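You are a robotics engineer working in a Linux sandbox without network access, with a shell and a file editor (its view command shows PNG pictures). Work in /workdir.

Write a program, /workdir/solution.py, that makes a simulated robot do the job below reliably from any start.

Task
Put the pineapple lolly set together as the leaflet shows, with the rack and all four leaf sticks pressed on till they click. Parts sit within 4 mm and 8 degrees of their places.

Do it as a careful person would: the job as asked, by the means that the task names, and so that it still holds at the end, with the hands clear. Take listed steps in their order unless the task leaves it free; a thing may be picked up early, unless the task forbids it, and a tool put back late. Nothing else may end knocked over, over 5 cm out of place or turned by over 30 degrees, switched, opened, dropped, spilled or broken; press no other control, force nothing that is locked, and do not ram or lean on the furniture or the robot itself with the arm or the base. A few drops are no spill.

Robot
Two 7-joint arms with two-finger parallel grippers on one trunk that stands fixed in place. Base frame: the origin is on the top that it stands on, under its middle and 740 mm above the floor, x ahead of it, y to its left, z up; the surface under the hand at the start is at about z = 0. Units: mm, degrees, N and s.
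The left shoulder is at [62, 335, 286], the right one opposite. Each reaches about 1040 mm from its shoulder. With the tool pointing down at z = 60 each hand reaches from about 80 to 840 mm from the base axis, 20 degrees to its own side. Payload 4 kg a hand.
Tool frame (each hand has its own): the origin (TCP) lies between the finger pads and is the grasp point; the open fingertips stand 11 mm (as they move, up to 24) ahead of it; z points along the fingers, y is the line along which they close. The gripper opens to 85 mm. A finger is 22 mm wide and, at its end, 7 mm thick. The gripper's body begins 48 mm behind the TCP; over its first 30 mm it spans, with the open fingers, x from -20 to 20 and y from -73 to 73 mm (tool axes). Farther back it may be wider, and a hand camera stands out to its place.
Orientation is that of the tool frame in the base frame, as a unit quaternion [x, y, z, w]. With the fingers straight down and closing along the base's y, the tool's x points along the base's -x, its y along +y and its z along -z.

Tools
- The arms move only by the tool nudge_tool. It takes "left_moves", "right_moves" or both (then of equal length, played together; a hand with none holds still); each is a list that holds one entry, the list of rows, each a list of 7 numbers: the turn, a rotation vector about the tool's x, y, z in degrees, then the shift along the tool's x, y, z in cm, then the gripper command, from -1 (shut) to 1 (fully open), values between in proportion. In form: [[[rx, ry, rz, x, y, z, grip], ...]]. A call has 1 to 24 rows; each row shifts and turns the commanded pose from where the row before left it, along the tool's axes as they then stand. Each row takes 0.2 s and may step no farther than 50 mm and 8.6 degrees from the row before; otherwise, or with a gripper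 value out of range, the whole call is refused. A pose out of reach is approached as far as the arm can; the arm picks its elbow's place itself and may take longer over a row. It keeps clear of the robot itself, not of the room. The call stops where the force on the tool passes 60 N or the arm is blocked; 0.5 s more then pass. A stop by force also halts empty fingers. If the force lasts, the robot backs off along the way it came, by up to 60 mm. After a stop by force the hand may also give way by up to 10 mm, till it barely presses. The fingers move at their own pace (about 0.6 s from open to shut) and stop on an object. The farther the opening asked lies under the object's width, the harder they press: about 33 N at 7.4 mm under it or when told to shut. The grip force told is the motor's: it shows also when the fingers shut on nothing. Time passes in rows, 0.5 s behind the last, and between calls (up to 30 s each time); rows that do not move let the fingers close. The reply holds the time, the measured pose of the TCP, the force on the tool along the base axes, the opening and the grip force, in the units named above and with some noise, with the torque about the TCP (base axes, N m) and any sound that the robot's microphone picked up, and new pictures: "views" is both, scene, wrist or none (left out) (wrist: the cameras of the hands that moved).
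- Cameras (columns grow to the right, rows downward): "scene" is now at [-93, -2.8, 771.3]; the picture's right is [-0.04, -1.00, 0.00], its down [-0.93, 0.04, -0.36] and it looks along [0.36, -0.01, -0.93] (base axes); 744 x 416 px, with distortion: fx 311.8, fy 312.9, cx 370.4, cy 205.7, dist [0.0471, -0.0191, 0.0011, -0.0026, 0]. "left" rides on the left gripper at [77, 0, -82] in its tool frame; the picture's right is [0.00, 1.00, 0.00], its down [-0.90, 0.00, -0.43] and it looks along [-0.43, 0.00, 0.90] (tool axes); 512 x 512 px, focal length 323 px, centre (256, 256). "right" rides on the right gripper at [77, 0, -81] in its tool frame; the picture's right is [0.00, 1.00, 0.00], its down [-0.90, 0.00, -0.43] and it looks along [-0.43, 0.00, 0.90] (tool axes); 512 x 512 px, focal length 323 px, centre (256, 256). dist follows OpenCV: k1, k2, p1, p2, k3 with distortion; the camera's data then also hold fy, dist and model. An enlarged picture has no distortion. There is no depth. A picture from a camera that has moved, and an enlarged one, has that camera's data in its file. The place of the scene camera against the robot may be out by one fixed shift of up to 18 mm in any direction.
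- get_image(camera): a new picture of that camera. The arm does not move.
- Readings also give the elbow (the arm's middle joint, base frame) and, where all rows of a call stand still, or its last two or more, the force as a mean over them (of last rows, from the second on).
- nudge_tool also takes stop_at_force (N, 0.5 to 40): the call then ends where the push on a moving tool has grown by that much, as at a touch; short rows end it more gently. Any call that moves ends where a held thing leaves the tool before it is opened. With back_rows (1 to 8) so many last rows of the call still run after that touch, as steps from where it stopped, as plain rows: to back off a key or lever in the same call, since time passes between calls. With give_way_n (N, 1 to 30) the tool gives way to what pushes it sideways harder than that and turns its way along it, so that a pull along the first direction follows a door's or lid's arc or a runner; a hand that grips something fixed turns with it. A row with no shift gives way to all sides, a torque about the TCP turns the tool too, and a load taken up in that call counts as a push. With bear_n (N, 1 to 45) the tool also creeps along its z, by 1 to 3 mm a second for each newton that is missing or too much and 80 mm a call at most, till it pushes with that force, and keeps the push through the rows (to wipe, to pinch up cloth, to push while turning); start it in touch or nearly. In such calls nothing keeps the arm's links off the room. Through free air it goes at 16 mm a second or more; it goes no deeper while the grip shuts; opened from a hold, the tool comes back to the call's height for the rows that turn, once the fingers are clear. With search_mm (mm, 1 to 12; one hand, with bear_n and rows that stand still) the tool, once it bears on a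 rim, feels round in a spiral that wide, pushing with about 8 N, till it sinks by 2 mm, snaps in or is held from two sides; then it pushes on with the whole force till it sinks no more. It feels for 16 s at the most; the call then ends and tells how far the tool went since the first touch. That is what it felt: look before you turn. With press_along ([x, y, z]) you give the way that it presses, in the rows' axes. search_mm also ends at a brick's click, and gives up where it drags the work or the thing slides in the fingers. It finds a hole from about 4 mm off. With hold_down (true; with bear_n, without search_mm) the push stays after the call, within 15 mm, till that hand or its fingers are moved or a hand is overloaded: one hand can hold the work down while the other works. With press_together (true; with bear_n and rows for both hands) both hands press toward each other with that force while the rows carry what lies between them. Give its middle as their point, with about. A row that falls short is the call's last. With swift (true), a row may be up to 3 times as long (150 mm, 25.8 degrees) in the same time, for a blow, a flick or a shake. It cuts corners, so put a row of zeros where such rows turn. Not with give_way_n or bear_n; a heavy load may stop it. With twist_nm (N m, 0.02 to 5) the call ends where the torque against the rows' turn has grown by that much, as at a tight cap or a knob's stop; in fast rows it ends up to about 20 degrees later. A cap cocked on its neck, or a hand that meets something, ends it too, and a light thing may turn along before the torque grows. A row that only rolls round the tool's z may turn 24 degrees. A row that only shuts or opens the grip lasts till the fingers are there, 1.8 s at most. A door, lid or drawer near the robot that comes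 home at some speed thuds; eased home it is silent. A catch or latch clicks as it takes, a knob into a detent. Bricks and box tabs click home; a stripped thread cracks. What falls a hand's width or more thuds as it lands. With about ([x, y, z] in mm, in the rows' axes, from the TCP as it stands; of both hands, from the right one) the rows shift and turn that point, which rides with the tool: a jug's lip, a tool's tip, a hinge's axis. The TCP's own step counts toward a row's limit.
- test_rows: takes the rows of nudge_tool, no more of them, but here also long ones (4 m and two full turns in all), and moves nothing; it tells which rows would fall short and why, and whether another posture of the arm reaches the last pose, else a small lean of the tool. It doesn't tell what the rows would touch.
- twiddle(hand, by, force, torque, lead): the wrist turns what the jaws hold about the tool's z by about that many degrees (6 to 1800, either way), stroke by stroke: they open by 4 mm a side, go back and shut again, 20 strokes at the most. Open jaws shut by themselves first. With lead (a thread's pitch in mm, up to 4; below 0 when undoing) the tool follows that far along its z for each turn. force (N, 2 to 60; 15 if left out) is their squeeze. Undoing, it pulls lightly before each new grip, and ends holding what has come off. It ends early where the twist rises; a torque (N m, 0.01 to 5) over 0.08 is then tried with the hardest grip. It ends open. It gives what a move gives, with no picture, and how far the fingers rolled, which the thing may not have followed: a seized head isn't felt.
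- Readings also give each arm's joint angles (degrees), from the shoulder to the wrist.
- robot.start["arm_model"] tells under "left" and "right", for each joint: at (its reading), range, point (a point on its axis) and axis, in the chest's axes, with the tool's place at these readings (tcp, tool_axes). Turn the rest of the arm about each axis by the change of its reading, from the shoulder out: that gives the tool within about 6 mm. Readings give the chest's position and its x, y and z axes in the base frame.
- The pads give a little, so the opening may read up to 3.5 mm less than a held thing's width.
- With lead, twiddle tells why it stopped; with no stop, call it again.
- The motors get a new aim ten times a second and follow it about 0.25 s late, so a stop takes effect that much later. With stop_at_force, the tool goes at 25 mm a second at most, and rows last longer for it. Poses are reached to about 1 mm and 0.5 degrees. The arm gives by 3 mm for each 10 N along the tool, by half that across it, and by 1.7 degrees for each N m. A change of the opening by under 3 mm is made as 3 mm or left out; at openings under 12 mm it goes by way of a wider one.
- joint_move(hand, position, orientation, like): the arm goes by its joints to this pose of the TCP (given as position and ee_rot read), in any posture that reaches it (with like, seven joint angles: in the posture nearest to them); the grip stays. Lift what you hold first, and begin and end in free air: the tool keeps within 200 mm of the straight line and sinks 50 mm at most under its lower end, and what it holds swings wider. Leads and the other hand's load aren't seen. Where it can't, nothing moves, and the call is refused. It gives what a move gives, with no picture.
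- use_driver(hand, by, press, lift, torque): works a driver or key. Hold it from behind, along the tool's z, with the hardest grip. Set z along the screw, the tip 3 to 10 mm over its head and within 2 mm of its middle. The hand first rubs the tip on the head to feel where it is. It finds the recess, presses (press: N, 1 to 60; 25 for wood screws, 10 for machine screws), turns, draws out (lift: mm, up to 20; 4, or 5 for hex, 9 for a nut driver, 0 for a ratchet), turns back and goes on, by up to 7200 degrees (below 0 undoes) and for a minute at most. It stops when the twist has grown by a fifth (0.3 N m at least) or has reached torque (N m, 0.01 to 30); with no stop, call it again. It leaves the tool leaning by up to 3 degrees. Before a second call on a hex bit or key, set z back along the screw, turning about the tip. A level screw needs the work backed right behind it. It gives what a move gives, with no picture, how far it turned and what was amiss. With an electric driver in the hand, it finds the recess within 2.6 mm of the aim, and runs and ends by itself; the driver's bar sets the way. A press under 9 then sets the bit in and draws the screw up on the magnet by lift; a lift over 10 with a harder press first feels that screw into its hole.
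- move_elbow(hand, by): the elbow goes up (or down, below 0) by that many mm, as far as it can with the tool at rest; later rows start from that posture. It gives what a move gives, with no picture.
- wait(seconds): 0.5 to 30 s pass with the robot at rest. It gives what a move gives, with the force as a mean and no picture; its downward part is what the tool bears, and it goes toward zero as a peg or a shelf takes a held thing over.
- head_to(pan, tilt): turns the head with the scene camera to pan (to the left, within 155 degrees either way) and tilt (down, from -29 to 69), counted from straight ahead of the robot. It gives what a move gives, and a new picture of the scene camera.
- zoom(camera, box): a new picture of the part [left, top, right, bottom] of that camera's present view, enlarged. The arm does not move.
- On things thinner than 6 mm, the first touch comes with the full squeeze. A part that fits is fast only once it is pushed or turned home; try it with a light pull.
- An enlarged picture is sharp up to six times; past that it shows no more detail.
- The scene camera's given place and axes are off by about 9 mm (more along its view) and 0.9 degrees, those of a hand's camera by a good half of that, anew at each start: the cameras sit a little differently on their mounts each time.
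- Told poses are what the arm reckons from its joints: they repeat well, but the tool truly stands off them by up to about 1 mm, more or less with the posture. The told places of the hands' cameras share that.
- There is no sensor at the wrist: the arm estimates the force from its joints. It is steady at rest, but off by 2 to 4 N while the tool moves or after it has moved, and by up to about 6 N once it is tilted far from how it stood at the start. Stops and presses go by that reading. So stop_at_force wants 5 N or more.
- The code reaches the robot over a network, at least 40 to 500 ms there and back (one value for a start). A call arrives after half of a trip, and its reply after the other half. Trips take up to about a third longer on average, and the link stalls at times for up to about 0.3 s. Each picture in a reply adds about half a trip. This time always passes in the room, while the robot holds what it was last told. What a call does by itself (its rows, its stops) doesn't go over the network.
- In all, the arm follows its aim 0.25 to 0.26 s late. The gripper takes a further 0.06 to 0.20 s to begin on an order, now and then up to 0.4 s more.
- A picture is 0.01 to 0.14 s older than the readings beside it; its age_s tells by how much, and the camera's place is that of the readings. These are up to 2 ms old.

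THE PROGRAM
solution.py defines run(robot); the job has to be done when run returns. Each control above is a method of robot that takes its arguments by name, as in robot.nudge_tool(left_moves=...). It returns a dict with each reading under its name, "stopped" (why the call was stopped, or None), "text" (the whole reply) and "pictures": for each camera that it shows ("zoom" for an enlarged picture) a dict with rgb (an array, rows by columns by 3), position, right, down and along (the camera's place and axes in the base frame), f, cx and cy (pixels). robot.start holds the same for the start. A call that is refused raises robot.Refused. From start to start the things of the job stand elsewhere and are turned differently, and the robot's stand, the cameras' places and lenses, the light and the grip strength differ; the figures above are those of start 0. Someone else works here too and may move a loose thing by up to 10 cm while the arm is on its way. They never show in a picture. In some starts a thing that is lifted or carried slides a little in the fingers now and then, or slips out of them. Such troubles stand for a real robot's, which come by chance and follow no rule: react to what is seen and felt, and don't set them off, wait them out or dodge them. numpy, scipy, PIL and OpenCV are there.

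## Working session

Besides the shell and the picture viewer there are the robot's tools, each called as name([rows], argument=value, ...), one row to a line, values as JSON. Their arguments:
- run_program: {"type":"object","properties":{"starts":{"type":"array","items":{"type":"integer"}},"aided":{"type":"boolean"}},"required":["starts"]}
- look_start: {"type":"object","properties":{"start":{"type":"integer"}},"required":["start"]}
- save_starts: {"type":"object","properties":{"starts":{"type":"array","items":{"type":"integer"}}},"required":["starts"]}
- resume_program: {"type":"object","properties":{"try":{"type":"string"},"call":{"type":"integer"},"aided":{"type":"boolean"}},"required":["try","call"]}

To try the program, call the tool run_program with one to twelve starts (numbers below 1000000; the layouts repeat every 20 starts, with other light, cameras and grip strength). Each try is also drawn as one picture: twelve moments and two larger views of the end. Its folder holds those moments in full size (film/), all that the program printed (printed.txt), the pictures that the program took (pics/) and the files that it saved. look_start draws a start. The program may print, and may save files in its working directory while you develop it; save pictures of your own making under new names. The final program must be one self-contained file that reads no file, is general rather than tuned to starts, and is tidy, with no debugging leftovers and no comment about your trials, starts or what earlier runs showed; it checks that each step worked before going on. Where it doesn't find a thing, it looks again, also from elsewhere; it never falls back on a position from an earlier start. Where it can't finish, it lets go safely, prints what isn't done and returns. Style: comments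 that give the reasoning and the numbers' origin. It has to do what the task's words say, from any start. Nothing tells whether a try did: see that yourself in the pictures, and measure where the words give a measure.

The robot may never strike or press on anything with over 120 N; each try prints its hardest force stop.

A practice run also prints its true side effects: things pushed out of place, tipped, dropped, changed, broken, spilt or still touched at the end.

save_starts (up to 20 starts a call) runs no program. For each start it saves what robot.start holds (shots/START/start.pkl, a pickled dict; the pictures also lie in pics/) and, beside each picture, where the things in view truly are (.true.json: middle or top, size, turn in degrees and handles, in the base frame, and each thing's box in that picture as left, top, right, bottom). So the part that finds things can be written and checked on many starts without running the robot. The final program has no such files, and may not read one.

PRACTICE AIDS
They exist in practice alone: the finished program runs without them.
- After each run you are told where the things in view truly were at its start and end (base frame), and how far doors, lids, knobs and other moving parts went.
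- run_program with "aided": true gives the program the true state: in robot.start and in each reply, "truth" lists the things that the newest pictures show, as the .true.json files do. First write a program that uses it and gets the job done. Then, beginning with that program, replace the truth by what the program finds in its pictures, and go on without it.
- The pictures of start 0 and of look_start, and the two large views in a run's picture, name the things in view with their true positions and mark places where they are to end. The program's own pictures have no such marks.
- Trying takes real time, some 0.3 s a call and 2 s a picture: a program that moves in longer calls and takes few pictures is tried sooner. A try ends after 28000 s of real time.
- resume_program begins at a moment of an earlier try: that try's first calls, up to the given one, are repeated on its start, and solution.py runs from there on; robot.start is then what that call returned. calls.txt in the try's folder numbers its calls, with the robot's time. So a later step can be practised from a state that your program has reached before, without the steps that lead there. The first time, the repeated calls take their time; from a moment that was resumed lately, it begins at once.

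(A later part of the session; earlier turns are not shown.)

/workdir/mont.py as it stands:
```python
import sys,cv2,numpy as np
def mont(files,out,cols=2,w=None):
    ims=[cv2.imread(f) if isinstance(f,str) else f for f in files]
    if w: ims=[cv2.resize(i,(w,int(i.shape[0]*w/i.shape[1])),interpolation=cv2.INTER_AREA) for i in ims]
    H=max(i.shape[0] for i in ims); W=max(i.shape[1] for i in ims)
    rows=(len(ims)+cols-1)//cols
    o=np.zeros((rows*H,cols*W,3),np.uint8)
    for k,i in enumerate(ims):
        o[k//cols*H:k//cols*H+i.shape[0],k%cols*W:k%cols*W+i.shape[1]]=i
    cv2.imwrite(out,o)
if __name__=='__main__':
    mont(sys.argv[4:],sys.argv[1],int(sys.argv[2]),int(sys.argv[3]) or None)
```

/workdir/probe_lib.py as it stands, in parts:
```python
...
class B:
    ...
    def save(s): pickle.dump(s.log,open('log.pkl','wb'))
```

View /workdir/tmp/m.jpg

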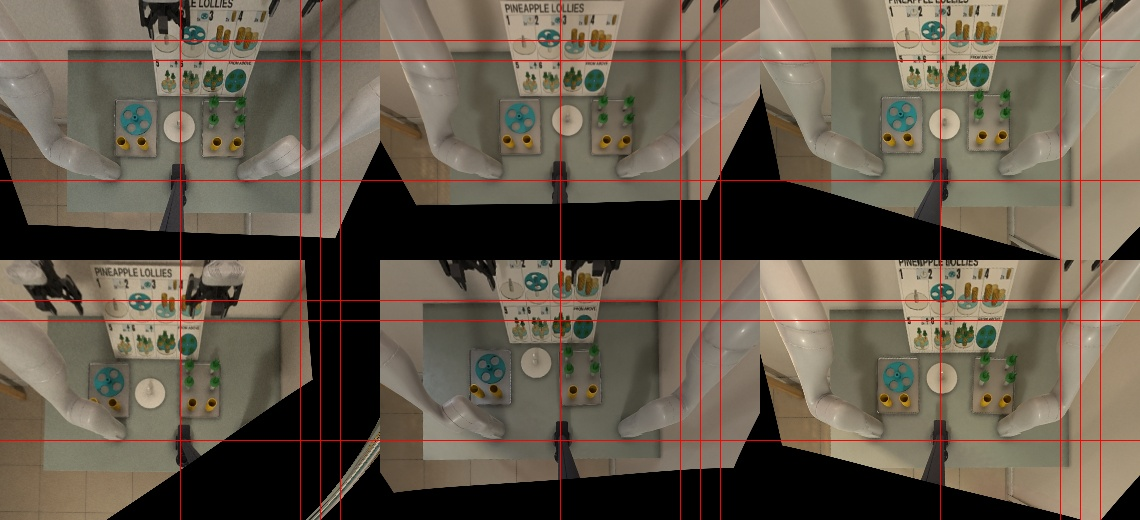

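```bash
cd /workdir; P=runs/004_start9/pics; ls $P | grep png; python3 mont.py tmp/m.jpg 3 0 $P/*zoom.png
```

```text
000_left.png
000_right.png
000_scene.png
006_left.png
007_zoom.png
011_left.png
012_zoom.png
013_left.png
014_zoom.png
016_left.png
017_zoom.png
021_left.png
022_zoom.png
024_left.png
025_zoom.png
```

View /workdir/tmp/m.jpg

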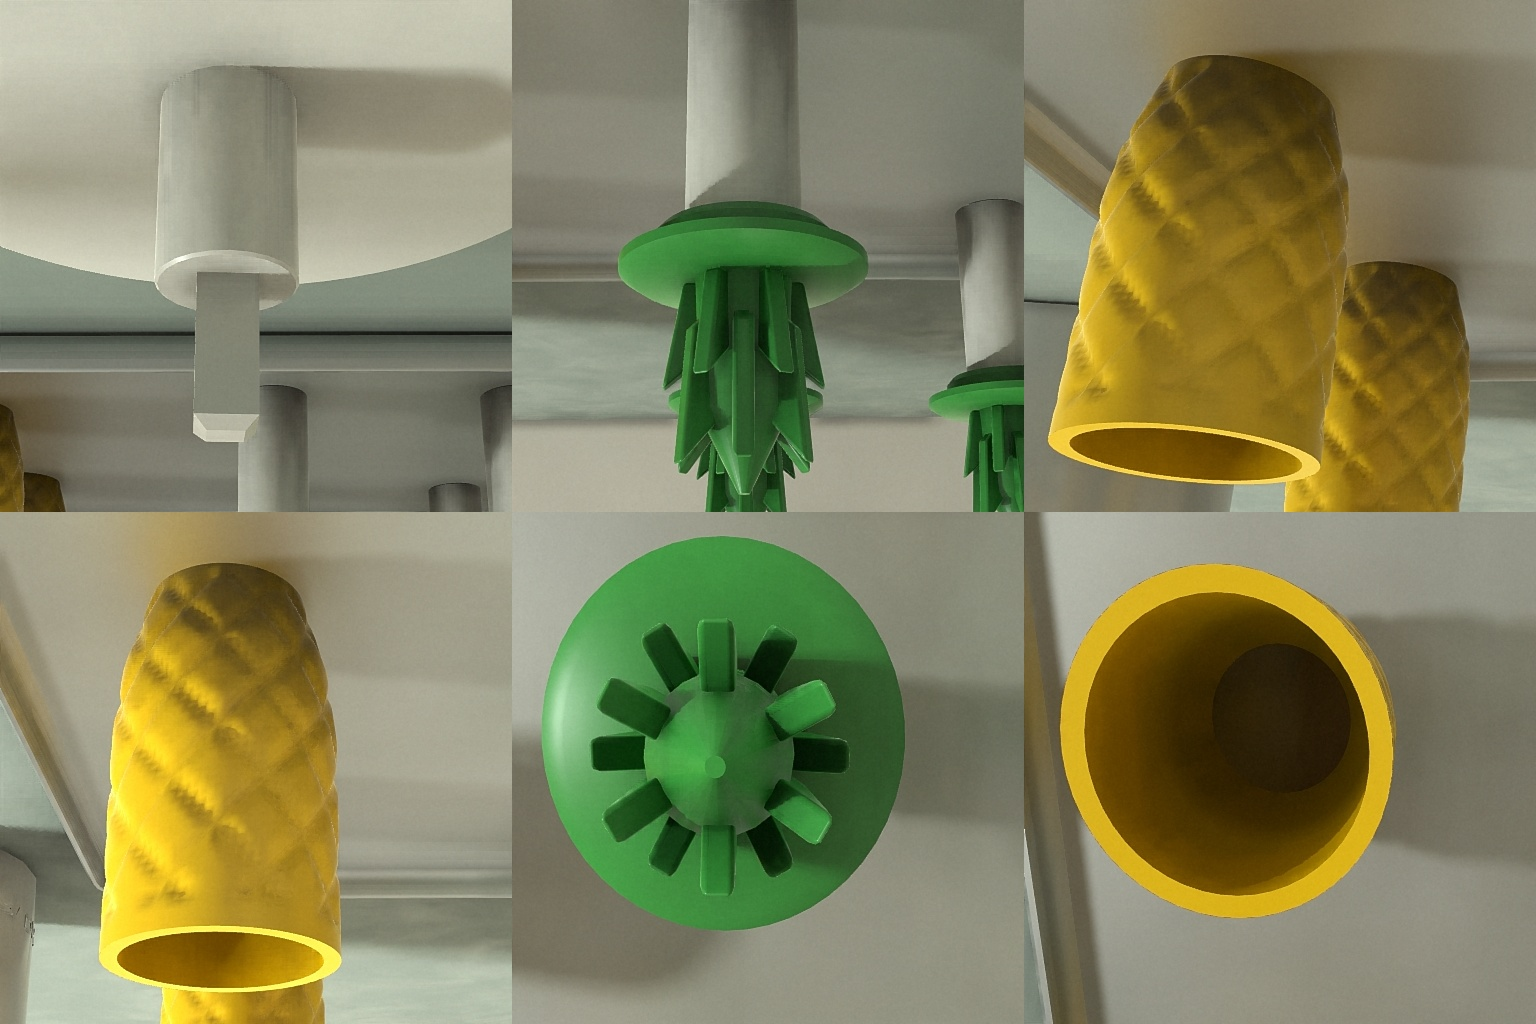

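```bash
cd /workdir; cat > meas.py <<'E'
import numpy as np, cv2, pickle
from scipy.spatial.transform import Rotation as Rot
from scipy.optimize import least_squares
from scipy.ndimage import map_coordinates, gaussian_filter1d
L=pickle.load(open('runs/003_start9/log.pkl','rb'))+pickle.load(open('runs/004_start9/log.pkl','rb'))
def cam(pc,cal):
    R=np.array([pc['right'],pc['down'],pc['along']]); u,_,vt=np.linalg.svd(R); R=u@vt
    return Rot.from_rotvec(np.radians(cal[:3])).as_matrix()@R, pc['position']+R.T@cal[3:6], pc['f']*(1+cal[6]/100)
def proj(pc,cal,P):
    R,c,f=cam(pc,cal); d=(P-c)@R.T
    return np.stack([pc['cx']-.5+f*d[:,0]/d[:,2],pc['cy']-.5+f*d[:,1]/d[:,2]],1)
def chan(pc,k):
    a=pc['rgb'].astype(np.float32); r,g,b=a[...,0],a[...,1],a[...,2]
    return dict(w=(r+g+b)/3,t=(g+b)/2-r,y=(r+g)/2-b,g=g-(r+b)/2)[k]
A=np.linspace(0,2*np.pi,180,endpoint=False); N=np.stack([np.cos(A),np.sin(A),0*A],1)
def edges(pc,cal,P,Nn,k,rng,sign=1):
    uv=proj(pc,cal,P); T=np.cross([0,0,1],Nn); t=proj(pc,cal,P+.1*T)-uv; n=np.stack([t[:,1],-t[:,0]],1); n/=np.linalg.norm(n,axis=1)[:,None]
    n*=np.sign(((proj(pc,cal,P+.1*Nn)-uv)*n).sum(1))[:,None]
    s=np.arange(-rng-3,rng+3.01,.25); q=uv[:,None]+s[None,:,None]*n[:,None]
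    pr=map_coordinates(chan(pc,k),[q[...,1],q[...,0]],order=1,cval=np.nan)
    g=-sign*gaussian_filter1d(pr,4,axis=1,order=1)*4
    ok=~np.isnan(g).any(1); g=np.nan_to_num(g); g[:,:12]=0; g[:,-12:]=0
    i=g.argmax(1).clip(1,len(s)-2); j=np.arange(len(i)); a,b,c=g[j,i-1],g[j,i],g[j,i+1]
    off=s[i]+.25*.5*(a-c)/np.minimum(a-2*b+c,-1e-6)
    ok&=b>3
    return uv+off[:,None]*n,n,ok
if __name__=='__main__':
    names='sx sy sz rx ry ryaw rz hr hrad'.split()
    x=np.r_[np.zeros(7),274,7,5,308,217,-77,10,47,19]
    def model(x,i):
        cal=x[:7]; sx,sy,sz,rx,ry,yaw,rz,hr,hrad=x[7:]; pc=L[i]['pic']; c=cam(pc,cal)[1]; out=[]
        if i<6:
            P=np.array([sx,sy,sz])+76*N; out.append((P,N,'w',((c-P)*N).sum(1)<0))
        else:
            P=np.array([rx,ry,rz])+75*N; out.append((P,N,'t',((c-P)*N).sum(1)<0))
            for k in range(4):
                a=np.radians(yaw+45+90*k); P=np.array([rx+hr*np.cos(a),ry+hr*np.sin(a),rz])+hrad*N
                out.append((P,-N,'t',((c-P)*-N).sum(1)<0))
        return out
    for rng in (14,8,4,2,2):
        obs=[]
        for i in range(8):
            pc=L[i]['pic']
            for m,(P,Nn,k,vis) in enumerate(model(x,i)):
                e,n,ok=edges(pc,x[:7],P,Nn,k,rng*pc['f']/323); obs.append((i,m,e,n,ok&vis))
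        def res(x,split=False):
            M={i:model(x,i) for i in range(8)}
            r=[(((proj(L[i]['pic'],x[:7],M[i][m][0])-e)*n).sum(1)*323/L[i]['pic']['f'])[ok] for i,m,e,n,ok in obs]
            return r if split else np.concatenate(r+[x[:3]/.5*.3,x[3:6]/5*.3,[x[6]*10,(x[9]-5)*3]])
        x=least_squares(res,x,loss='soft_l1',f_scale=.3).x
    print(np.round(x[:7],2),dict(zip(names,np.round(x[7:],2))))
    print([(o[0],o[1],len(r),round(float(np.sqrt(np.mean(r**2))),2)) for o,r in zip(obs,res(x,True)) if len(r)])
    np.save('tmp/cal9.npy',x[:7])
E
python3 meas.py
```

```text
[-0.05 -0.64 -0.6   2.86 -2.71 13.5  -0.02] {'sx': np.float64(273.98), 'sy': np.float64(6.42), 'sz': np.float64(5.01), 'rx': np.float64(308.1), 'ry': np.float64(216.84), 'ryaw': np.float64(-77.34), 'rz': np.float64(5.45), 'hr': np.float64(46.03), 'hrad': np.float64(21.74)}
[(0, 0, 180, 0.13), (1, 0, 56, 0.06), (2, 0, 180, 0.16), (3, 0, 51, 0.07), (4, 0, 180, 0.15), (5, 0, 51, 0.23), (6, 0, 180, 0.12), (6, 1, 74, 0.08), (6, 2, 72, 0.06), (6, 4, 61, 0.09), (7, 0, 24, 0.07), (7, 1, 74, 0.06), (7, 2, 72, 0.07), (7, 4, 40, 0.07)]
```

```bash
cd /workdir; cat > meas2.py <<'E'
from meas import *
for i,l in enumerate(L): print(i,l['box'],np.round(l['pic']['position']),end='; ')
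d=dict(sx=274,sy=6.5,sz=5,sr=76,rx=308,ry=217,yaw=-77,rz=9,rz0=4,hr=46,hrad=21.7,hubr=13,hubz=28,mx=180,my=-177,mz=76,mr=21,mi=18,kx=282,ky=-163,kz=65,kr=23,cr=12.5,cz=45)
prior=dict(sr=(76,.1),mz=(76,.2),rz0=(4,.2),hubz=(28,.3))
K=list(d); x=np.r_[0,-.6,-.6,2.8,-2.7,10,0,[d[k] for k in K]]
def model(x,i):
    cal=x[:7]; v=type('o',(),dict(zip(K,x[7:]))); pc=L[i]['pic']; c=cam(pc,cal)[1]; out=[]
    def circ(x,y,z,r,k,sg=1,vis='away',pol=1):
        P=np.array([x,y,z])+r*N; f=((c-P)*N*sg).sum(1)
        out.append((P,N*sg,k,{'away':f<0,'near':f>25,'all':f==f}[vis],pol))
    if i<6 or i==8: circ(v.sx,v.sy,v.sz,v.sr,'w')
    if i in (6,7):
        circ(v.rx,v.ry,v.rz,75,'t')
        for k in range(4):
            a=np.radians(v.yaw+45+90*k)
            circ(v.rx+v.hr*np.cos(a),v.ry+v.hr*np.sin(a),v.rz,v.hrad,'t',-1)
            circ(v.rx+v.hr*np.cos(a),v.ry+v.hr*np.sin(a),v.rz0,v.hrad,'t',-1,'near')
    if i in (13,15,19):
        circ(v.mx,v.my,v.mz,v.mr,'y',1,'away' if i!=15 else 'near'); circ(v.mx,v.my,v.mz,v.mi,'w',-1,'all')
    if i in (11,17): circ(v.kx,v.ky,v.kz,v.kr,'g')
    return out
I=[0,1,2,3,4,5,6,7,8,11,13,15,17,19]
for rng in (8,6,4,3,2,1):
    obs=[]
    for i in I:
        pc=L[i]['pic']
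        for m,(P,Nn,k,vis,pol) in enumerate(model(x,i)):
            e,n,ok=edges(pc,x[:7],P,Nn,k,rng*pc['f']/323,pol); obs.append((i,m,e,n,ok&vis))
    def res(x,split=False):
        M={i:model(x,i) for i in I}
        r=[(((proj(L[i]['pic'],x[:7],M[i][m][0])-e)*n).sum(1)*323/L[i]['pic']['f'])[ok] for i,m,e,n,ok in obs]
        return r if split else np.concatenate(r+[x[:3]/.5*.3,x[3:6]/5*.3,[x[6]*10],[(x[7+K.index(k)]-a)/b for k,(a,b) in prior.items()],.01*(x[7:]-[d[k] for k in K])])
    x=least_squares(res,x,loss='soft_l1',f_scale=.2).x
print();print(np.round(x[:7],2),{k:round(float(a),2) for k,a in zip(K,x[7:])})
print([(o[0],o[1],len(r),round(float(np.median(abs(r))),2)) for o,r in zip(obs,res(x,True)) if len(r)])
np.save('tmp/cal9.npy',x[:7])
E
python3 meas2.py
```

```text
0 None [237.   7. 252.]; 1 [171, 100, 341, 270] [237.   7. 252.]; 2 None [219.  62. 213.]; 3 [171, 200, 341, 370] [219.  61. 213.]; 4 None [220. -47. 212.]; 5 [171, 200, 341, 370] [220. -47. 212.]; 6 None [268. 219. 221.]; 7 [171, 100, 341, 270] [268. 219. 221.]; 8 None [278. 180. 127.]; 9 [175, 154, 326, 304] [278. 180. 127.]; 10 None [281.  23. 133.]; 11 [174, 169, 338, 333] [281.  23. 133.]; 12 None [281.  23. 133.]; 13 [32, 149, 179, 297] [281.  23. 133.]; 14 None [190.  13. 134.]; 15 [163, 139, 317, 293] [190.  13. 134.]; 16 None [ 282. -152.  240.]; 17 [188, 57, 327, 196] [ 282. -152.  241.]; 18 None [ 200. -162.  241.]; 19 [140, 63, 286, 208] [ 200. -162.  241.]; 
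[ 0.25 -0.52 -0.49  3.29 -2.21  9.89 -0.2 ] {'sx': 274.08, 'sy': 6.29, 'sz': 8.79, 'sr': 76.2, 'rx': 308.04, 'ry': 216.69, 'yaw': -77.26, 'rz': 9.51, 'rz0': 5.18, 'hr': 46.42, 'hrad': 22.15, 'hubr': 13.0, 'hubz': 28.0, 'mx': 179.85, 'my': -176.48, 'mz': 77.15, 'mr': 21.0, 'mi': 17.98, 'kx': 281.82, 'ky': -162.42, 'kz': 67.52, 'kr': 22.95, 'cr': 12.5, 'cz': 45.0}
[(0, 0, 180, 0.15), (1, 0, 56, 0.08), (2, 0, 180, 0.16), (3, 0, 51, 0.05), (4, 0, 180, 0.09), (5, 0, 51, 0.08), (6, 0, 180, 0.07), (6, 1, 74, 0.14), (6, 2, 88, 0.44), (6, 3, 72, 0.1), (6, 4, 87, 0.38), (6, 6, 81, 0.13), (6, 7, 61, 0.14), (6, 8, 87, 0.27), (7, 0, 26, 0.05), (7, 1, 74, 0.12), (7, 2, 88, 0.82), (7, 3, 72, 0.1), (7, 4, 88, 0.82), (7, 6, 36, 0.79), (7, 7, 40, 0.05), (7, 8, 14, 0.68), (8, 0, 104, 0.22), (11, 0, 63, 0.54), (13, 0, 75, 0.04), (13, 1, 180, 0.06), (15, 0, 47, 0.1), (15, 1, 180, 0.09), (17, 0, 180, 0.04), (19, 0, 143, 0.04), (19, 1, 180, 0.03)]
```

```bash
cd /workdir; cat > kin.py <<'E'
import numpy as np, pickle
from scipy.spatial.transform import Rotation as Rot
from scipy.optimize import least_squares
UP=np.array([0,0,1.])
def turn(axis,deg): return Rot.from_rotvec(np.radians(deg)*np.asarray(axis,float)).as_matrix()
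def tool(yaw=0,lean=0):
    return turn(UP,yaw)@turn([0,1,0],lean)@np.diag([-1.,1,-1])
def rotvec(R): return Rot.from_matrix(R).as_rotvec(degrees=True)
class Chain:
    def __init__(s,start,side):
        m=start['arm_model'][side]; o=np.array(start['chest position'])
        s.at=np.array(m['at']); s.range=np.array(m['range']); s.point=np.array(m['point'])+o; s.axis=np.array(m['axis']); s.axis/=np.linalg.norm(s.axis,axis=1)[:,None]
        s.tcp=np.array(m['tcp'])+o; s.R=Rot.from_matrix(np.array(m['tool_axes']).T).as_matrix(); s.sign=1 if side=='left' else -1
    def fk(s,q):
        Rs=Rot.from_rotvec(s.axis*np.radians(q-s.at)[:,None]).as_matrix()
        R=np.eye(3); t=np.zeros(3); pts=[]; ax=[]
        for Ri,p,a in zip(Rs,s.point,s.axis):
            pts.append(R@p+t); ax.append(R@a); t=t+R@(p-Ri@p); R=R@Ri
        return R@s.tcp+t,R@s.R,np.array(pts),np.array(ax)
    def ik(s,p,R,j3=-10):
        w=np.array(p)-310*R[:,2]-s.point[1]; az=np.degrees(np.arctan2(w[1],w[0])); yaw=np.degrees(np.arctan2(-R[0,1],R[1,1]))
        q=np.array([-s.sign*az,25,j3,110,0,50,180-(s.sign*(yaw-az))%360])
        free=[0,1,3,4,5,6]
        for _ in range(40):
            p1,R1,pts,ax=s.fk(q)
            e=np.r_[p-p1,200*np.radians(rotvec(R@R1.T))]
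            if np.linalg.norm(e)<.05: break
            J=np.vstack([np.cross(ax,p1-pts).T,200*ax.T])[:,free]
            d=np.degrees(np.linalg.solve(J.T@J+25*np.eye(6),J.T@e)); q[free]+=d*min(1,20/abs(d).max())
        else: return None
        return (q+180)%360-180
if __name__=='__main__':
    st=pickle.load(open('shots/9/start.pkl','rb')); c=Chain(st,'left'); r=Chain(st,'right')
    print(c.fk(np.array([43.1, 66.2, -76.0, 60.6, 62.2, 90.7, 168.9]))[0], c.fk(np.array([-34.5, 68.3, -86.3, 145.1, 103.3, 31.3, 146.3]))[0])
    np.set_printoptions(precision=0,suppress=True)
    for P,yaw,lean in [((178,328,80),25,30),((178,328,80),25,25),((178,328,80),45,35),((178,418,80),60,25),((178,267,80),0,25),((178,267,80),0,15),((310,373,45),40,0),((315,305,45),20,0),((255,165,80),0,0),((255,165,80),0,30),((255,165,80),90,30),((200,40,80),90,30),((275,326,85),30,0),((275,326,85),30,10)]:
        for j3 in (0,-15):
            print(P,yaw,lean,c.ik(np.array(P),tool(yaw,lean),j3),r.ik(np.array(P)*[1,-1,1],tool(-yaw,lean),j3))
E
python3 kin.py
```

```text
[ 282.64885438 -229.47828183  159.24397098] [278.05227985  67.95834285 118.75657786]
(178, 328, 80) 25 30 [-14.  29.   0. 140.  -8.  42. 177.] [-14.  29.   0. 140.  -8.  42. 177.]
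(178, 328, 80) 25 30 [-26.  30. -15. 139.   0.  41. 165.] [-26.  30. -15. 139.   0.  41. 165.]
(178, 328, 80) 25 25 [-13.  25.   0. 143.  -8.  37. 176.] [-13.  25.   0. 143.  -8.  37. 176.]
(178, 328, 80) 25 25 [-25.  26. -15. 143.   0.  36. 165.] [-25.  26. -15. 143.   0.  36. 165.]
(178, 328, 80) 45 35 [-27.  32.   0. 139. -15.  44. 176.] [-27.  32.   0. 139. -15.  44. 176.]
(178, 328, 80) 45 35 [-39.  33. -15. 138.  -6.  42. 164.] [-39.  33. -15. 138.  -6.  43. 164.]
(178, 418, 80) 60 25 [-48.  26.   0. 138.  -8.  41. 175.] [-48.  26.   0. 138.  -8.  41. 175.]
(178, 418, 80) 60 25 [-60.  28. -15. 137.   1.  40. 164.] [-60.  27. -15. 137.   1.  40. 164.]
(178, 267, 80) 0 25 [ 14.  26.   0. 141.  -9.  39. 175.] [ 14.  25.   0. 141.  -9.  39. 175.]
(178, 267, 80) 0 25 [  2.  27. -15. 140.  -1.  38. 164.] [  2.  27. -15. 140.  -1.  38. 164.]
(178, 267, 80) 0 15 [ 17.  19.   0. 148.  -9.  28. 172.] [ 17.  19.   0. 148.  -9.  28. 172.]
(178, 267, 80) 0 15 [  5.  20. -15. 147.  -0.  28. 160.] [  5.  20. -15. 147.  -0.  28. 160.]
(310, 373, 45) 40 0 [-10.  27.   0. 141.   0.  12. 150.] [-10.  27.   0. 141.   0.  12. 150.]
(310, 373, 45) 40 0 [-22.  28. -15. 141.  30.  14. 119.] [-22.  28. -15. 141.  30.  14. 119.]
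(315, 305, 45) 20 0 [  5.  27.   0. 141.   0.  12. 155.] [  5.  27.   0. 141.   0.  12. 155.]
(315, 305, 45) 20 0 [ -6.  28. -15. 141.  30.  14. 124.] [ -6.  28. -15. 141.  30.  14. 124.]
(255, 165, 80) 0 0 [ 40.  20.   0. 139.   0.  21. 140.] [ 40.  20.   0. 139.   0.  21. 140.]
(255, 165, 80) 0 0 [ 28.  21. -15. 139.  14.  22. 125.] [ 28.  21. -15. 139.  14.  22. 125.]
(255, 165, 80) 0 30 [ 25.  36.   0. 118. -15.  55. 167.] [ 25.  36.   0. 118. -15.  55. 167.]
(255, 165, 80) 0 30 [ 14.  37. -15. 117.  -6.  54. 156.] [ 14.  37. -15. 117.  -6.  54. 156.]
(255, 165, 80) 90 30 [  3.  27.   0. 152. -91.  30. 178.] [  3.  27.   0. 152. -91.  30. 178.]
(255, 165, 80) 90 30 [ -9.  28. -15. 152. -93.  23. 178.] [ -9.  28. -15. 152. -93.  23. 178.]
(200, 40, 80) 90 30 [  44.   27.    0.  152. -132.   29.  178.] [  44.   27.    0.  152. -132.   29.  178.]
(200, 40, 80) 90 30 [  33.   28.  -15.  152. -145.   25. -170.] [  33.   28.  -15.  152. -145.   25. -170.]
(275, 326, 85) 30 0 [  1.  15.   0. 145.   0.  19. 149.] [  1.  15.   0. 145.   0.  19. 149.]
(275, 326, 85) 30 0 [-12.  16. -15. 145.  13.  20. 135.] [-12.  16. -15. 145.  13.  20. 135.]
(275, 326, 85) 30 10 [ -5.  20.   0. 138.  -8.  31. 162.] [ -5.  20.   0. 138.  -8.  31. 162.]
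(275, 326, 85) 30 10 [-17.  21. -15. 137.   2.  31. 151.] [-17.  21. -15. 137.   2.  31. 151.]
```

```bash
cd /workdir; sed '/^if __name__/,$d' kin.py > plib.py; cat >> plib.py <<'E'
class B:
    def __init__(s,robot):
        s.r=robot; s.last=robot.start; s.g={'left':1,'right':1}; s.log=[]; s.ch={h:Chain(robot.start,h) for h in s.g}; s.truth=robot.start.get('truth')
    def pose(s,h): return np.array(s.last[h+'_position']),Rot.from_quat(s.last[h+'_ee_rot']).as_matrix()
    def rows(s,h,p,R,step=30,n=None):
        p0,R0=s.pose(h); p=np.array(p,float); rv=rotvec(R0.T@R)
        n=n or max(1,int(np.ceil(max(np.linalg.norm(p-p0)/step,np.linalg.norm(rv)/8))))
        return [[float(x) for x in (*(rv/n),*((R0@turn(rv,i/n)).T@(p-p0)/n/10),s.g[h])] for i in range(n)]
    def rep(s,tag,h,p=None,R=None):
        p1,R1=s.pose(h); l=s.last
        extra=[t for t in l['text'].split('\n') if not t.startswith(('left_','right_','clock','chest','head','left joints','right joints'))]
        print(tag,h,'t',l['clock'],p1,'' if p is None else ('err',np.round(p1-p,1),np.round(rotvec(R1@R.T),2)),l['stopped'],np.round(l[h+'_joint angles']).astype(int),'F',l[h+'_force'],'w',l[h+'_width'],l[h+'_grasp_force'],extra)
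    def go(s,h,p,R=None,step=30,**kw):
        R=s.pose(h)[1] if R is None else R
        rows=s.rows(h,p,R,step)
        for i in range(0,len(rows),24):
            s.last=s.r.nudge_tool(**{h+'_moves':[rows[i:i+24]]},**kw)
            if s.last['stopped']: break
        s.rep('go',h,np.array(p),R)
    def still(s,h,n=2,**kw):
        s.last=s.r.nudge_tool(**{h+'_moves':[[[0,0,0,0,0,0,s.g[h]]]*n]},**kw); s.rep('still',h)
    def jm(s,h,p,R,j3=-15):
        q=s.ch[h].ik(np.array(p,float),R,j3)
        s.last=s.r.joint_move(hand=h,position=[float(x) for x in p],orientation=[float(x) for x in Rot.from_matrix(R).as_quat()],like=[float(x) for x in q])
        s.rep('jm '+str(np.round(q).astype(int)),h,np.array(p),R)
    def grip(s,h,w):
        s.g[h]=w/42.5-1; s.still(h,1)
    def pic(s,h,box=None,tag=''):
        r=s.r.get_image(camera=h) if box is None else s.r.zoom(camera=h,box=box)
        pc=r['pictures'][h if box is None else 'zoom']; s.truth=r.get('truth')
        s.log.append(dict(tag=tag,h=h,pic=pc,pose=s.pose(h) if h!='scene' else None,truth=r.get('truth'),box=box))
        return r
    def find(s,name): return [t for t in s.truth if t['name']==name]
    def show(s,name): print('   TRUE',[(t['centre'],t['yaw'],t['tilt']) for t in s.find(name)])
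    def save(s): pickle.dump(s.log,open('log.pkl','wb'))
E
cat plib.py > solution.py; cat >> solution.py <<'E'
def run(robot):
    b=B(robot)
    S=b.find('lolly stand')[0]; K=b.find('lolly rack')[0]; M=b.find('lolly mould'); T=b.find('leaf stick')
    s=np.array(S['centre'])*[1,1,0]; k=np.array(K['centre'])*[1,1,0]
    b.jm('right',[380,-280,380],tool(-45)); b.jm('left',[380,300,380],tool(45))
    d=(S['yaw']-K['yaw']+45)%90-45
    R=tool(30); b.jm('left',k+[0,0,120],R)
    b.go('left',k+[0,0,120],R); b.go('left',k+[0,0,120],R); b.still('left'); b.go('left',k+[0,0,120],R); b.still('left')
    b.go('left',k+[1,0,120],R); b.go('left',k+[1,0,120],R)
    b.grip('left',50)
    b.go('left',k+[0,0,50],R); b.go('left',k+[0,0,37],R,step=5,stop_at_force=8); b.grip('left',0); b.pic('left')
    b.go('left',k+[0,0,150],R); b.pic('left'); b.show('lolly rack')
    R=tool(30+d)
    b.jm('left',s+[0,0,170]+R@[-97,0,0],R); b.pic('left'); b.show('lolly rack')
    b.go('left',s+[0,0,115],R); b.go('left',s+[0,0,108],R); b.pic('left'); b.show('lolly rack')
    b.go('left',s+[0,0,70],R,step=3,stop_at_force=8); b.pic('left'); b.show('lolly rack')
    for f in (8,12,16,20,25,30):
        b.still('left',4,bear_n=f)
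    b.pic('left'); b.show('lolly rack'); b.show('lolly stand')
    b.grip('left',50); b.go('left',s+[0,0,200]+R@[-50,0,0],R); b.pic('left');b.show('lolly rack'); b.show('lolly stand')
    b.save()
E
```

```text
(no output)
```

run_program(starts=[9], aided=true)

```text
start 9: the program ran to its end; ended at 47 s after 34 calls; force stops 0; side effects: none; picture: runs/005_start9/film.png
truly, at the start (base frame, mm): lolly stand middle [274.0, 7.0, 35.0], turned -94.0 degrees; lolly mould middle [178.0, 267.0, 40.0], turned -92.0 degrees; lolly mould middle [174.0, 177.0, 40.0], turned -92.0 degrees; lolly mould middle [180.0, -177.0, 40.0], turned -90.0 degrees; lolly mould middle [179.0, -267.0, 40.0], turned -90.0 degrees; lolly rack middle [308.0, 217.0, 16.0], turned -77.0 degrees; leaf stick middle [360.0, -163.0, 56.0], turned -90.0 degrees; leaf stick middle [359.0, -283.0, 56.0], turned -90.0 degrees; leaf stick middle [282.0, -163.0, 56.0], turned -90.0 degrees; leaf stick middle [281.0, -283.0, 56.0], turned -90.0 degrees; leaflet middle [536.0, -10.0, 133.0], turned -89.0 degrees; baking tray middle [270.0, -222.0, 29.0], turned -90.0 degrees
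truly, at the end (base frame, mm): lolly stand middle [275.0, 6.0, 35.0], turned -94.0 degrees; lolly mould middle [178.0, 267.0, 40.0], turned -92.0 degrees; lolly mould middle [174.0, 177.0, 40.0], turned -92.0 degrees; lolly mould middle [180.0, -177.0, 40.0], turned -90.0 degrees; lolly mould middle [179.0, -267.0, 40.0], turned -90.0 degrees; lolly rack middle [275.0, 6.0, 56.0], turned -94.0 degrees; leaf stick middle [360.0, -163.0, 56.0], turned -90.0 degrees; leaf stick middle [359.0, -283.0, 56.0], turned -90.0 degrees; leaf stick middle [282.0, -163.0, 56.0], turned -90.0 degrees; leaf stick middle [281.0, -283.0, 56.0], turned -90.0 degrees; leaflet middle [536.0, -10.0, 133.0], turned -89.0 degrees; baking tray middle [266.0, 218.0, 6.0], turned -92.0 degrees; baking tray middle [270.0, -222.0, 29.0], turned -90.0 degrees
8.0, 129.0], -77.0, 0)]
jm [ 34  26 -15 101   8  54 115] left t 27.0 [368.9  28.7 169.7] ('err', array([ 0.4, -0.1, -0.3]), array([-0.11, -0.01, -0.14])) None [ 32  27 -18 101  10  54 114] F [-2.3, 1.1, -0.7] w 25.8 22.9 ['stops so far: 1']
   TRUE [([369.0, 29.0, 148.0], -94.0, 0)]
go left t 28.9 [273.6   7.4 115.3] ('err', array([-0.4,  0.4,  0.3]), array([ 0.11,  0.01, -0.03])) None [ 44  27 -16 113  11  41  99] F [-1.7, -0.3, 0.0] w 25.8 23.0 ['stops so far: 1']
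go left t 29.8 [274.2   6.5 108. ] ('err', array([ 0.2, -0.5,  0. ]), array([ 0.11,  0.01, -0.03])) None [ 44  28 -16 114  12  40  99] F [-1.2, -0.3, -0.9] w 25.8 22.9 ['stops so far: 1']
   TRUE [([274.0, 7.0, 87.0], -94.0, 0)]
go left t 33.4 [274.4   6.3  77.4] ('err', array([ 0.4, -0.7,  7.4]), array([ 0.11,  0.01, -0.03])) stopped in row 13 (left hand): the force on the tool changed by as much as was asked; the commanded pose now lies on the row's line, as far along as the tool got [ 45  32 -15 115  14  35  97] F [-1.9, -0.8, -0.5] w 25.8 23.0 ['heard: snap', 'stops so far: 1', "stopped in row 13 (left hand): the force on the tool changed by as much as was asked; the commanded pose now lies on the row's line, as far along as the tool got"]
   TRUE [([274.0, 7.0, 56.0], -94.0, 0)]
still left t 35.3 [274.7   5.8  77.2]  None [ 46  32 -15 115  14  35  97] F [-2.4, -1.0, 7.0] w 25.8 22.9 ['stops so far: 1']
still left t 36.9 [274.7   5.8  77.2]  None [ 46  32 -15 115  14  35  97] F [-3.1, 0.0, 11.6] w 25.8 22.9 ['stops so far: 1']
still left t 38.4 [274.5   5.9  77.3]  None [ 45  32 -15 115  14  35  97] F [-3.4, 0.6, 14.0] w 25.8 23.4 ['stops so far: 1']
still left t 39.9 [274.5   5.9  77.3]  None [ 45  32 -15 115  14  34  97] F [-4.0, 1.8, 18.8] w 25.8 23.2 ['stops so far: 1']
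still left t 41.5 [274.8   5.7  76.3]  None [ 46  32 -15 115  14  34  97] F [-5.0, 3.5, 23.6] w 25.8 23.5 ['stops so far: 1']
still left t 43.0 [274.9   5.8  73.6]  None [ 46  32 -15 116  14  34  97] F [-6.5, 4.8, 29.6] w 25.8 23.0 ['stops so far: 1']
   TRUE [([275.0, 7.0, 56.0], -94.0, 0)]
   TRUE [([275.0, 7.0, 35.0], -94.0, 0)]
still left t 45.1 [274.9   5.5  73.6]  None [ 46  32 -15 115  14  34  97] F [-2.6, -0.7, 0.6] w 50.9 0.1 ['stops so far: 1']
go left t 46.9 [322.   20.3 188.3] ('err', array([ -0.7,   2.1, -11.7]), array([-0.21, -0.14, -0.03])) None [ 34  22 -20 104   9  55 108] F [-2.4, -1.7, 0.2] w 50.9 0.1 ['stops so far: 1']
   TRUE [([275.0, 6.0, 56.0], -94.0, 0)]
   TRUE [([275.0, 6.0, 35.0], -94.0, 0)]
```

```bash
cd /workdir; d=$(ls -d runs/* | tail -1); head -22 $d/printed.txt | sed 's/array//g'; ls $d/pics | grep png
```

```text
jm [ -6   2 -15  91   0  87 126] right t 4.3 [ 379.6 -280.5  379.8] ('err', ([-0.4, -0.5, -0.2]), ([-0.17,  0.19,  0.18])) None [ -7   2 -17  91   1  87 126] F [-0.1, -0.8, -1.1] w 85.1 0.0 []
jm [ -9   1 -15  92   0  87 129] left t 6.5 [478.3 204.9 387. ] ('err', ([ 98.3, -95.1,   7. ]), ([ -0.15,   0.06, -21.23])) stopped (left hand): the arm was blocked; the commanded pose is now the measured one [  8  18 -13  71   4  92 136] F [-2.8, -0.5, 1.6] w 85.1 0.0 ['the left forearm leant on something, up to 15 N', 'stops so far: 1', 'stopped (left hand): the arm was blocked; the commanded pose is now the measured one']
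jm [ 12  15 -15 133   7  33 118] left t 10.4 [307.7 216.9 120. ] ('err', ([-0.3, -0.1,  0. ]), ([-0.14,  0.08, -0.34])) None [ 11  15 -15 133   7  33 118] F [-1.1, 0.0, 0.7] w 85.1 0.1 ['stops so far: 1']
go left t 11.3 [307.8 216.8 119.9] ('err', ([-0.2, -0.2, -0.1]), ([-0.14,  0.08,  0.27])) None [ 11  15 -15 133   7  33 118] F [-1.1, 0.0, 0.7] w 85.1 0.1 ['stops so far: 1']
go left t 12.3 [308.6 217.5 120. ] ('err', ([0.6, 0.5, 0. ]), ([ 0.42, -0.24,  0.27])) None [ 12  15 -15 133   8  33 116] F [-1.2, -0.1, 0.3] w 85.1 0.1 ['stops so far: 1']
still left t 13.4 [308.5 217.4 120. ]  None [ 12  15 -15 133   8  33 116] F [-0.9, -0.1, 0.4] w 85.1 0.2 ['stops so far: 1']
go left t 14.3 [308.5 217.4 120.1] ('err', ([0.5, 0.4, 0.1]), ([-0.14,  0.08, -0.34])) None [ 11  15 -15 133   7  33 119] F [-1.0, -0.1, -0.1] w 85.1 0.1 ['stops so far: 1']
still left t 15.4 [308.4 217.3 120.1]  None [ 11  15 -15 133   7  33 118] F [-0.9, -0.2, 0.0] w 85.1 0.0 ['stops so far: 1']
go left t 16.4 [308.7 216.3 119.9] ('err', ([-0.3, -0.7, -0.1]), ([-0.14,  0.08, -0.2 ])) None [ 11  15 -15 133   7  33 118] F [-1.4, -0.3, 0.6] w 85.1 0.0 ['stops so far: 1']
go left t 17.3 [309.4 217.6 120.1] ('err', ([0.4, 0.6, 0.1]), ([-0.14,  0.08,  0.27])) None [ 11  15 -15 133   7  33 118] F [-2.1, 0.3, 0.1] w 85.1 0.1 ['stops so far: 1']
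still left t 18.6 [309.4 217.6 120. ]  None [ 11  15 -15 133   7  33 118] F [-2.2, 0.1, -0.1] w 50.5 0.1 ['stops so far: 1']
go left t 19.9 [307.7 217.   50.2] ('err', ([-0.3,  0. ,  0.2]), ([-0.08, -0.14, -0.2 ])) None [ 18  27  -9 138  15  16 111] F [-1.0, -0.3, 0.1] w 50.5 0.0 ['stops so far: 1']
go left t 21.2 [308.6 217.4  37. ] ('err', ([0.6, 0.4, 0. ]), ([0.33, 0.09, 0.13])) None [ 19  30  -7 138  16  13 109] F [-2.9, -0.3, 1.0] w 50.5 0.1 ['stops so far: 1']
still left t 22.6 [307.8 217.   36.9]  None [ 20  30  -7 138  16  13 109] F [-3.0, -0.5, 1.2] w 25.8 23.0 ['stops so far: 1']
go left t 24.4 [307.7 217.4 150.7] ('err', ([-0.3,  0.4,  0.7]), ([0.11, 0.03, 0.13])) None [  8  11 -19 130   6  40 119] F [-0.9, -0.4, -1.4] w 25.8 22.5 ['stops so far: 1']
   TRUE [([307.0, 218.0, 129.0], -77.0, 0)]
jm [ 34  26 -15 101   8  54 115] left t 27.0 [368.9  28.7 169.7] ('err', ([ 0.4, -0.1, -0.3]), ([-0.11, -0.01, -0.14])) None [ 32  27 -18 101  10  54 114] F [-2.3, 1.1, -0.7] w 25.8 22.9 ['stops so far: 1']
   TRUE [([369.0, 29.0, 148.0], -94.0, 0)]
go left t 28.9 [273.6   7.4 115.3] ('err', ([-0.4,  0.4,  0.3]), ([ 0.11,  0.01, -0.03])) None [ 44  27 -16 113  11  41  99] F [-1.7, -0.3, 0.0] w 25.8 23.0 ['stops so far: 1']
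go left t 29.8 [274.2   6.5 108. ] ('err', ([ 0.2, -0.5,  0. ]), ([ 0.11,  0.01, -0.03])) None [ 44  28 -16 114  12  40  99] F [-1.2, -0.3, -0.9] w 25.8 22.9 ['stops so far: 1']
   TRUE [([274.0, 7.0, 87.0], -94.0, 0)]
go left t 33.4 [274.4   6.3  77.4] ('err', ([ 0.4, -0.7,  7.4]), ([ 0.11,  0.01, -0.03])) stopped in row 13 (left hand): the force on the tool changed by as much as was asked; the commanded pose now lies on the row's line, as far along as the tool got [ 45  32 -15 115  14  35  97] F [-1.9, -0.8, -0.5] w 25.8 23.0 ['heard: snap', 'stops so far: 1', "stopped in row 13 (left hand): the force on the tool changed by as much as was asked; the commanded pose now lies on the row's line, as far along as the tool got"]
000_left.png
000_right.png
000_scene.png
019_left.png
021_left.png
023_left.png
027_left.png
029_left.png
038_left.png
042_left.png
```

```bash
cd /workdir; ls runs/005_start9/film; cat plib.py > solution.py; cat >> solution.py <<'E'
def run(robot):
    for pan,tilt in ((0,5),(-50,10),(50,10),(0,35)):
        robot.head_to(pan=pan,tilt=tilt)
E
python3 mont.py tmp/m.jpg 2 640 runs/005_start9/film/0[01]*.png
```

```text
00_0s.png
01_7s.png
02_12s.png
03_12s.png
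04_17s.png
05_23s.png
06_29s.png
07_35s.png
08_41s.png
09_41s.png
10_47s.png
11_47s.png
```

run_program(starts=[9], aided=true)

```text
start 9: the program ran to its end; ended at 8 s after 4 calls; force stops 0; side effects: none; picture: runs/006_start9/film.png
truly, at the start (base frame, mm): lolly stand middle [274.0, 7.0, 35.0], turned -94.0 degrees; lolly mould middle [178.0, 267.0, 40.0], turned -92.0 degrees; lolly mould middle [174.0, 177.0, 40.0], turned -92.0 degrees; lolly mould middle [180.0, -177.0, 40.0], turned -90.0 degrees; lolly mould middle [179.0, -267.0, 40.0], turned -90.0 degrees; lolly rack middle [308.0, 217.0, 16.0], turned -77.0 degrees; leaf stick middle [360.0, -163.0, 56.0], turned -90.0 degrees; leaf stick middle [359.0, -283.0, 56.0], turned -90.0 degrees; leaf stick middle [282.0, -163.0, 56.0], turned -90.0 degrees; leaf stick middle [281.0, -283.0, 56.0], turned -90.0 degrees; leaflet middle [536.0, -10.0, 133.0], turned -89.0 degrees; baking tray middle [270.0, -222.0, 29.0], turned -90.0 degrees
truly, at the end (base frame, mm): lolly stand middle [274.0, 7.0, 35.0], turned -94.0 degrees; lolly rack middle [308.0, 217.0, 16.0], turned -77.0 degrees; leaf stick middle [360.0, -163.0, 56.0], turned -90.0 degrees; leaf stick middle [359.0, -283.0, 56.0], turned -90.0 degrees; leaf stick middle [282.0, -163.0, 56.0], turned -90.0 degrees; leaf stick middle [281.0, -283.0, 56.0], turned -90.0 degrees; leaflet middle [536.0, -10.0, 133.0], turned -89.0 degrees; baking tray middle [270.0, -222.0, 29.0], turned -90.0 degrees
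```

```bash
cd /workdir; d=$(ls -d runs/* | tail -1); python3 mont.py tmp/m.jpg 2 640 runs/005_start9/film/0[12]*.png $d/pics/00[1-4]_scene.png
```

```text
(no output)
```

View /workdir/tmp/m.jpg

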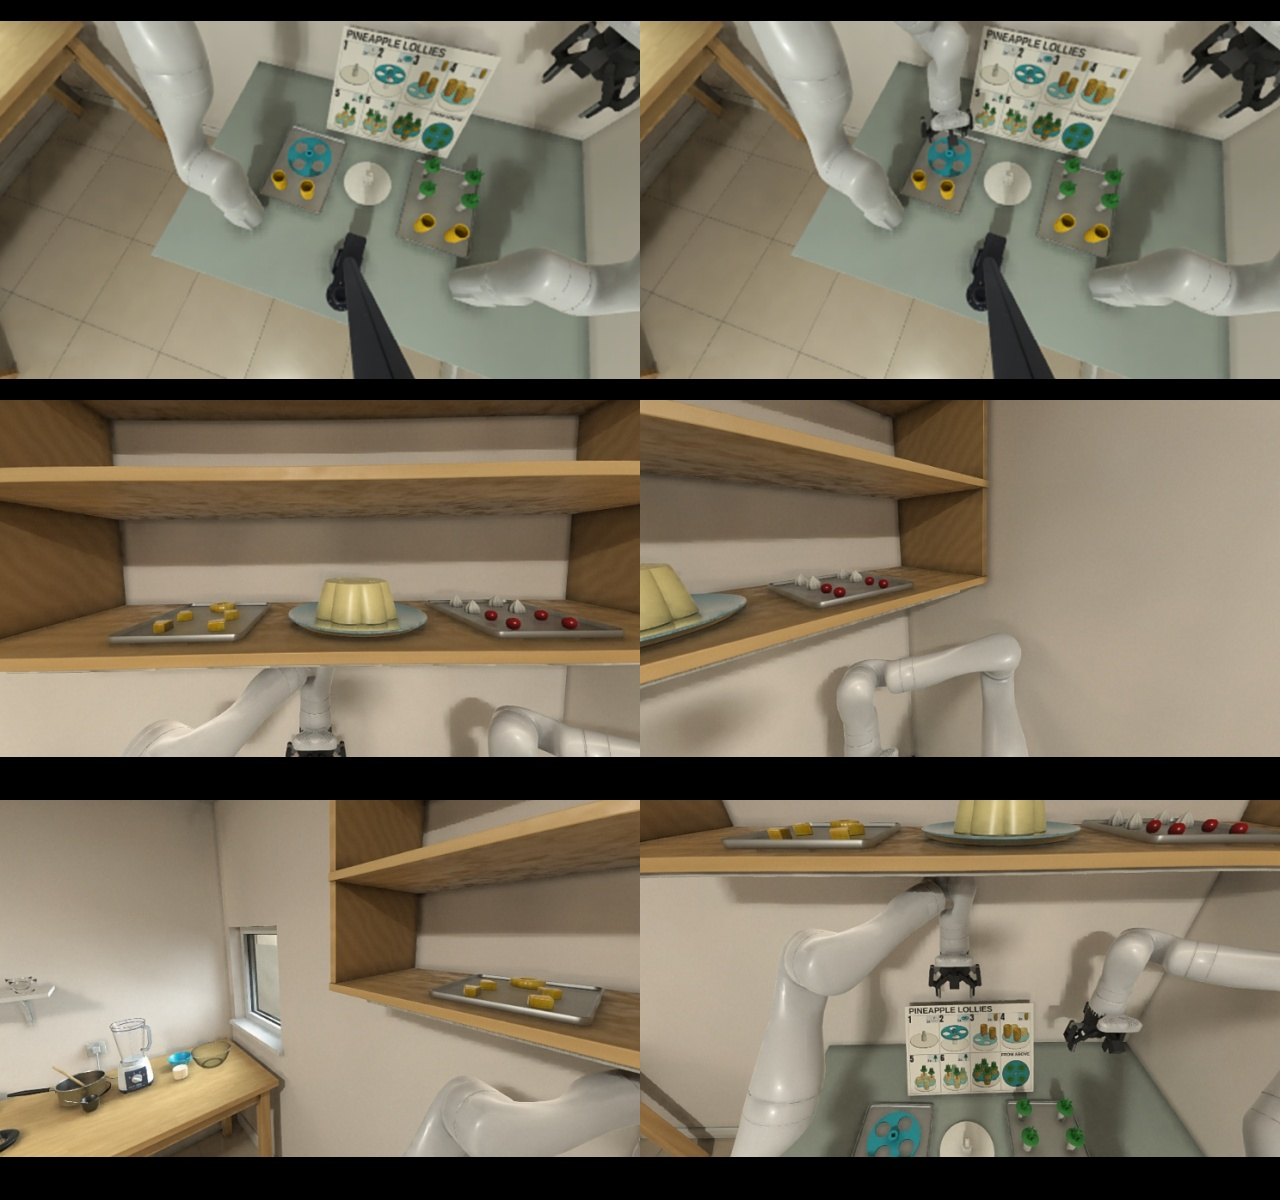

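```bash
cd /workdir; cat > /tmp/e.py <<'E'
import json,numpy as np,cv2
def ray(f,u,v):
    c=json.load(open(f)); K=np.array([[c['f'],0,c['cx']],[0,c['fy'],c['cy']],[0,0,1]])
    x,y=cv2.undistortPoints(np.array([[[u,v]]],float),K,np.array(c['dist']))[0,0]
    return np.array(c['position']),x*np.array(c['right'])+y*np.array(c['down'])+np.array(c['along'])
k=744/640
for f,u,v in (('004',370,(871-800)*k),('001',370,(666-400)*k),('002',(987-640)*k,(583-400)*k)):
    c,d=ray(f'runs/006_start9/pics/{f}_scene.json',u,v); print(c,[np.round(c+d*(z-c[2])/d[2]) for z in (725,735,745)])
E
python3 /tmp/e.py
cat plib.py > solution.py; cat >> solution.py <<'E'
def run(robot):
    b=B(robot)
    S=b.find('lolly stand')[0]; K=b.find('lolly rack')[0]; M=b.find('lolly mould'); T=b.find('leaf stick')
    s=np.array(S['centre'])*[1,1,0]; k=np.array(K['centre'])*[1,1,0]
    b.jm('right',[380,-280,280],tool(-45)); 
    d=(S['yaw']-K['yaw']+45)%90-45
    R=tool(30); b.jm('left',k+[0,0,200],R)
    b.grip('left',50)
    b.go('left',k+[0,0,50],R); b.go('left',k+[0,0,35],R,step=5,stop_at_force=8); b.grip('left',0)
    b.go('left',k+[0,0,150],R)
    R=tool(30+d)
    b.go('left',s+[0,0,150],R); b.go('left',s+[0,0,108],R)
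    b.go('left',s+[0,0,70],R,step=2,stop_at_force=5)
    b.still('left',4,bear_n=15)
    b.grip('left',50); b.go('left',s+[0,0,200]+R@[-50,0,0],R); b.pic('left');b.show('lolly rack'); b.show('lolly stand')
    holes=[s+46.5*turn(UP,S['yaw']+45+90*i)[:,0] for i in range(4)]; ang=[S['yaw']+45+90*i for i in range(4)]
    for m,h,i,yaw,yaw2 in ((M[0],'left',1,10,41),(M[1],'left',2,-10,-49),(M[2],'right',0,10,-49),(M[3],'right',3,-10,41)):
        if h=='right' and i==0: b.jm('left',[350,300,280],tool(45))
        p=np.array(m['centre'])*[1,1,0]; R=tool(yaw,25)
        b.jm(h,p+[0,0,170],R,-25); b.pic(h); b.grip(h,62)
        b.go(h,p+[0,0,110],R); b.go(h,p+[0,0,78],R,step=5,stop_at_force=8); b.grip(h,0); b.pic(h)
        b.go(h,p+[0,0,170],R); b.pic(h); b.show('lolly mould')
        R=tool(yaw2,25); b.go(h,holes[i]+[0,0,170],R); b.pic(h); b.show('lolly mould')
        b.go(h,holes[i]+[0,0,140],R); b.go(h,holes[i]+[0,0,76],R,step=5,stop_at_force=6); b.pic(h); b.show('lolly mould')
        b.grip(h,54); b.go(h,holes[i]+[0,0,170],R); b.pic(h); b.show('lolly mould')
    b.save()
E
```

```text
[-4.670e+01  1.000e-01  8.261e+02] [array([409.,   1., 725.]), array([364.,   1., 735.]), array([319.,   1., 745.])]
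[-3.750e+01 -1.000e-01  8.893e+02] [array([329.,   0., 725.]), array([307.,   0., 735.]), array([285.,   0., 745.])]
[-80.6 -94.4 878.6] [array([ 347., -739.,  725.]), array([ 319., -697.,  735.]), array([ 291., -655.,  745.])]
```

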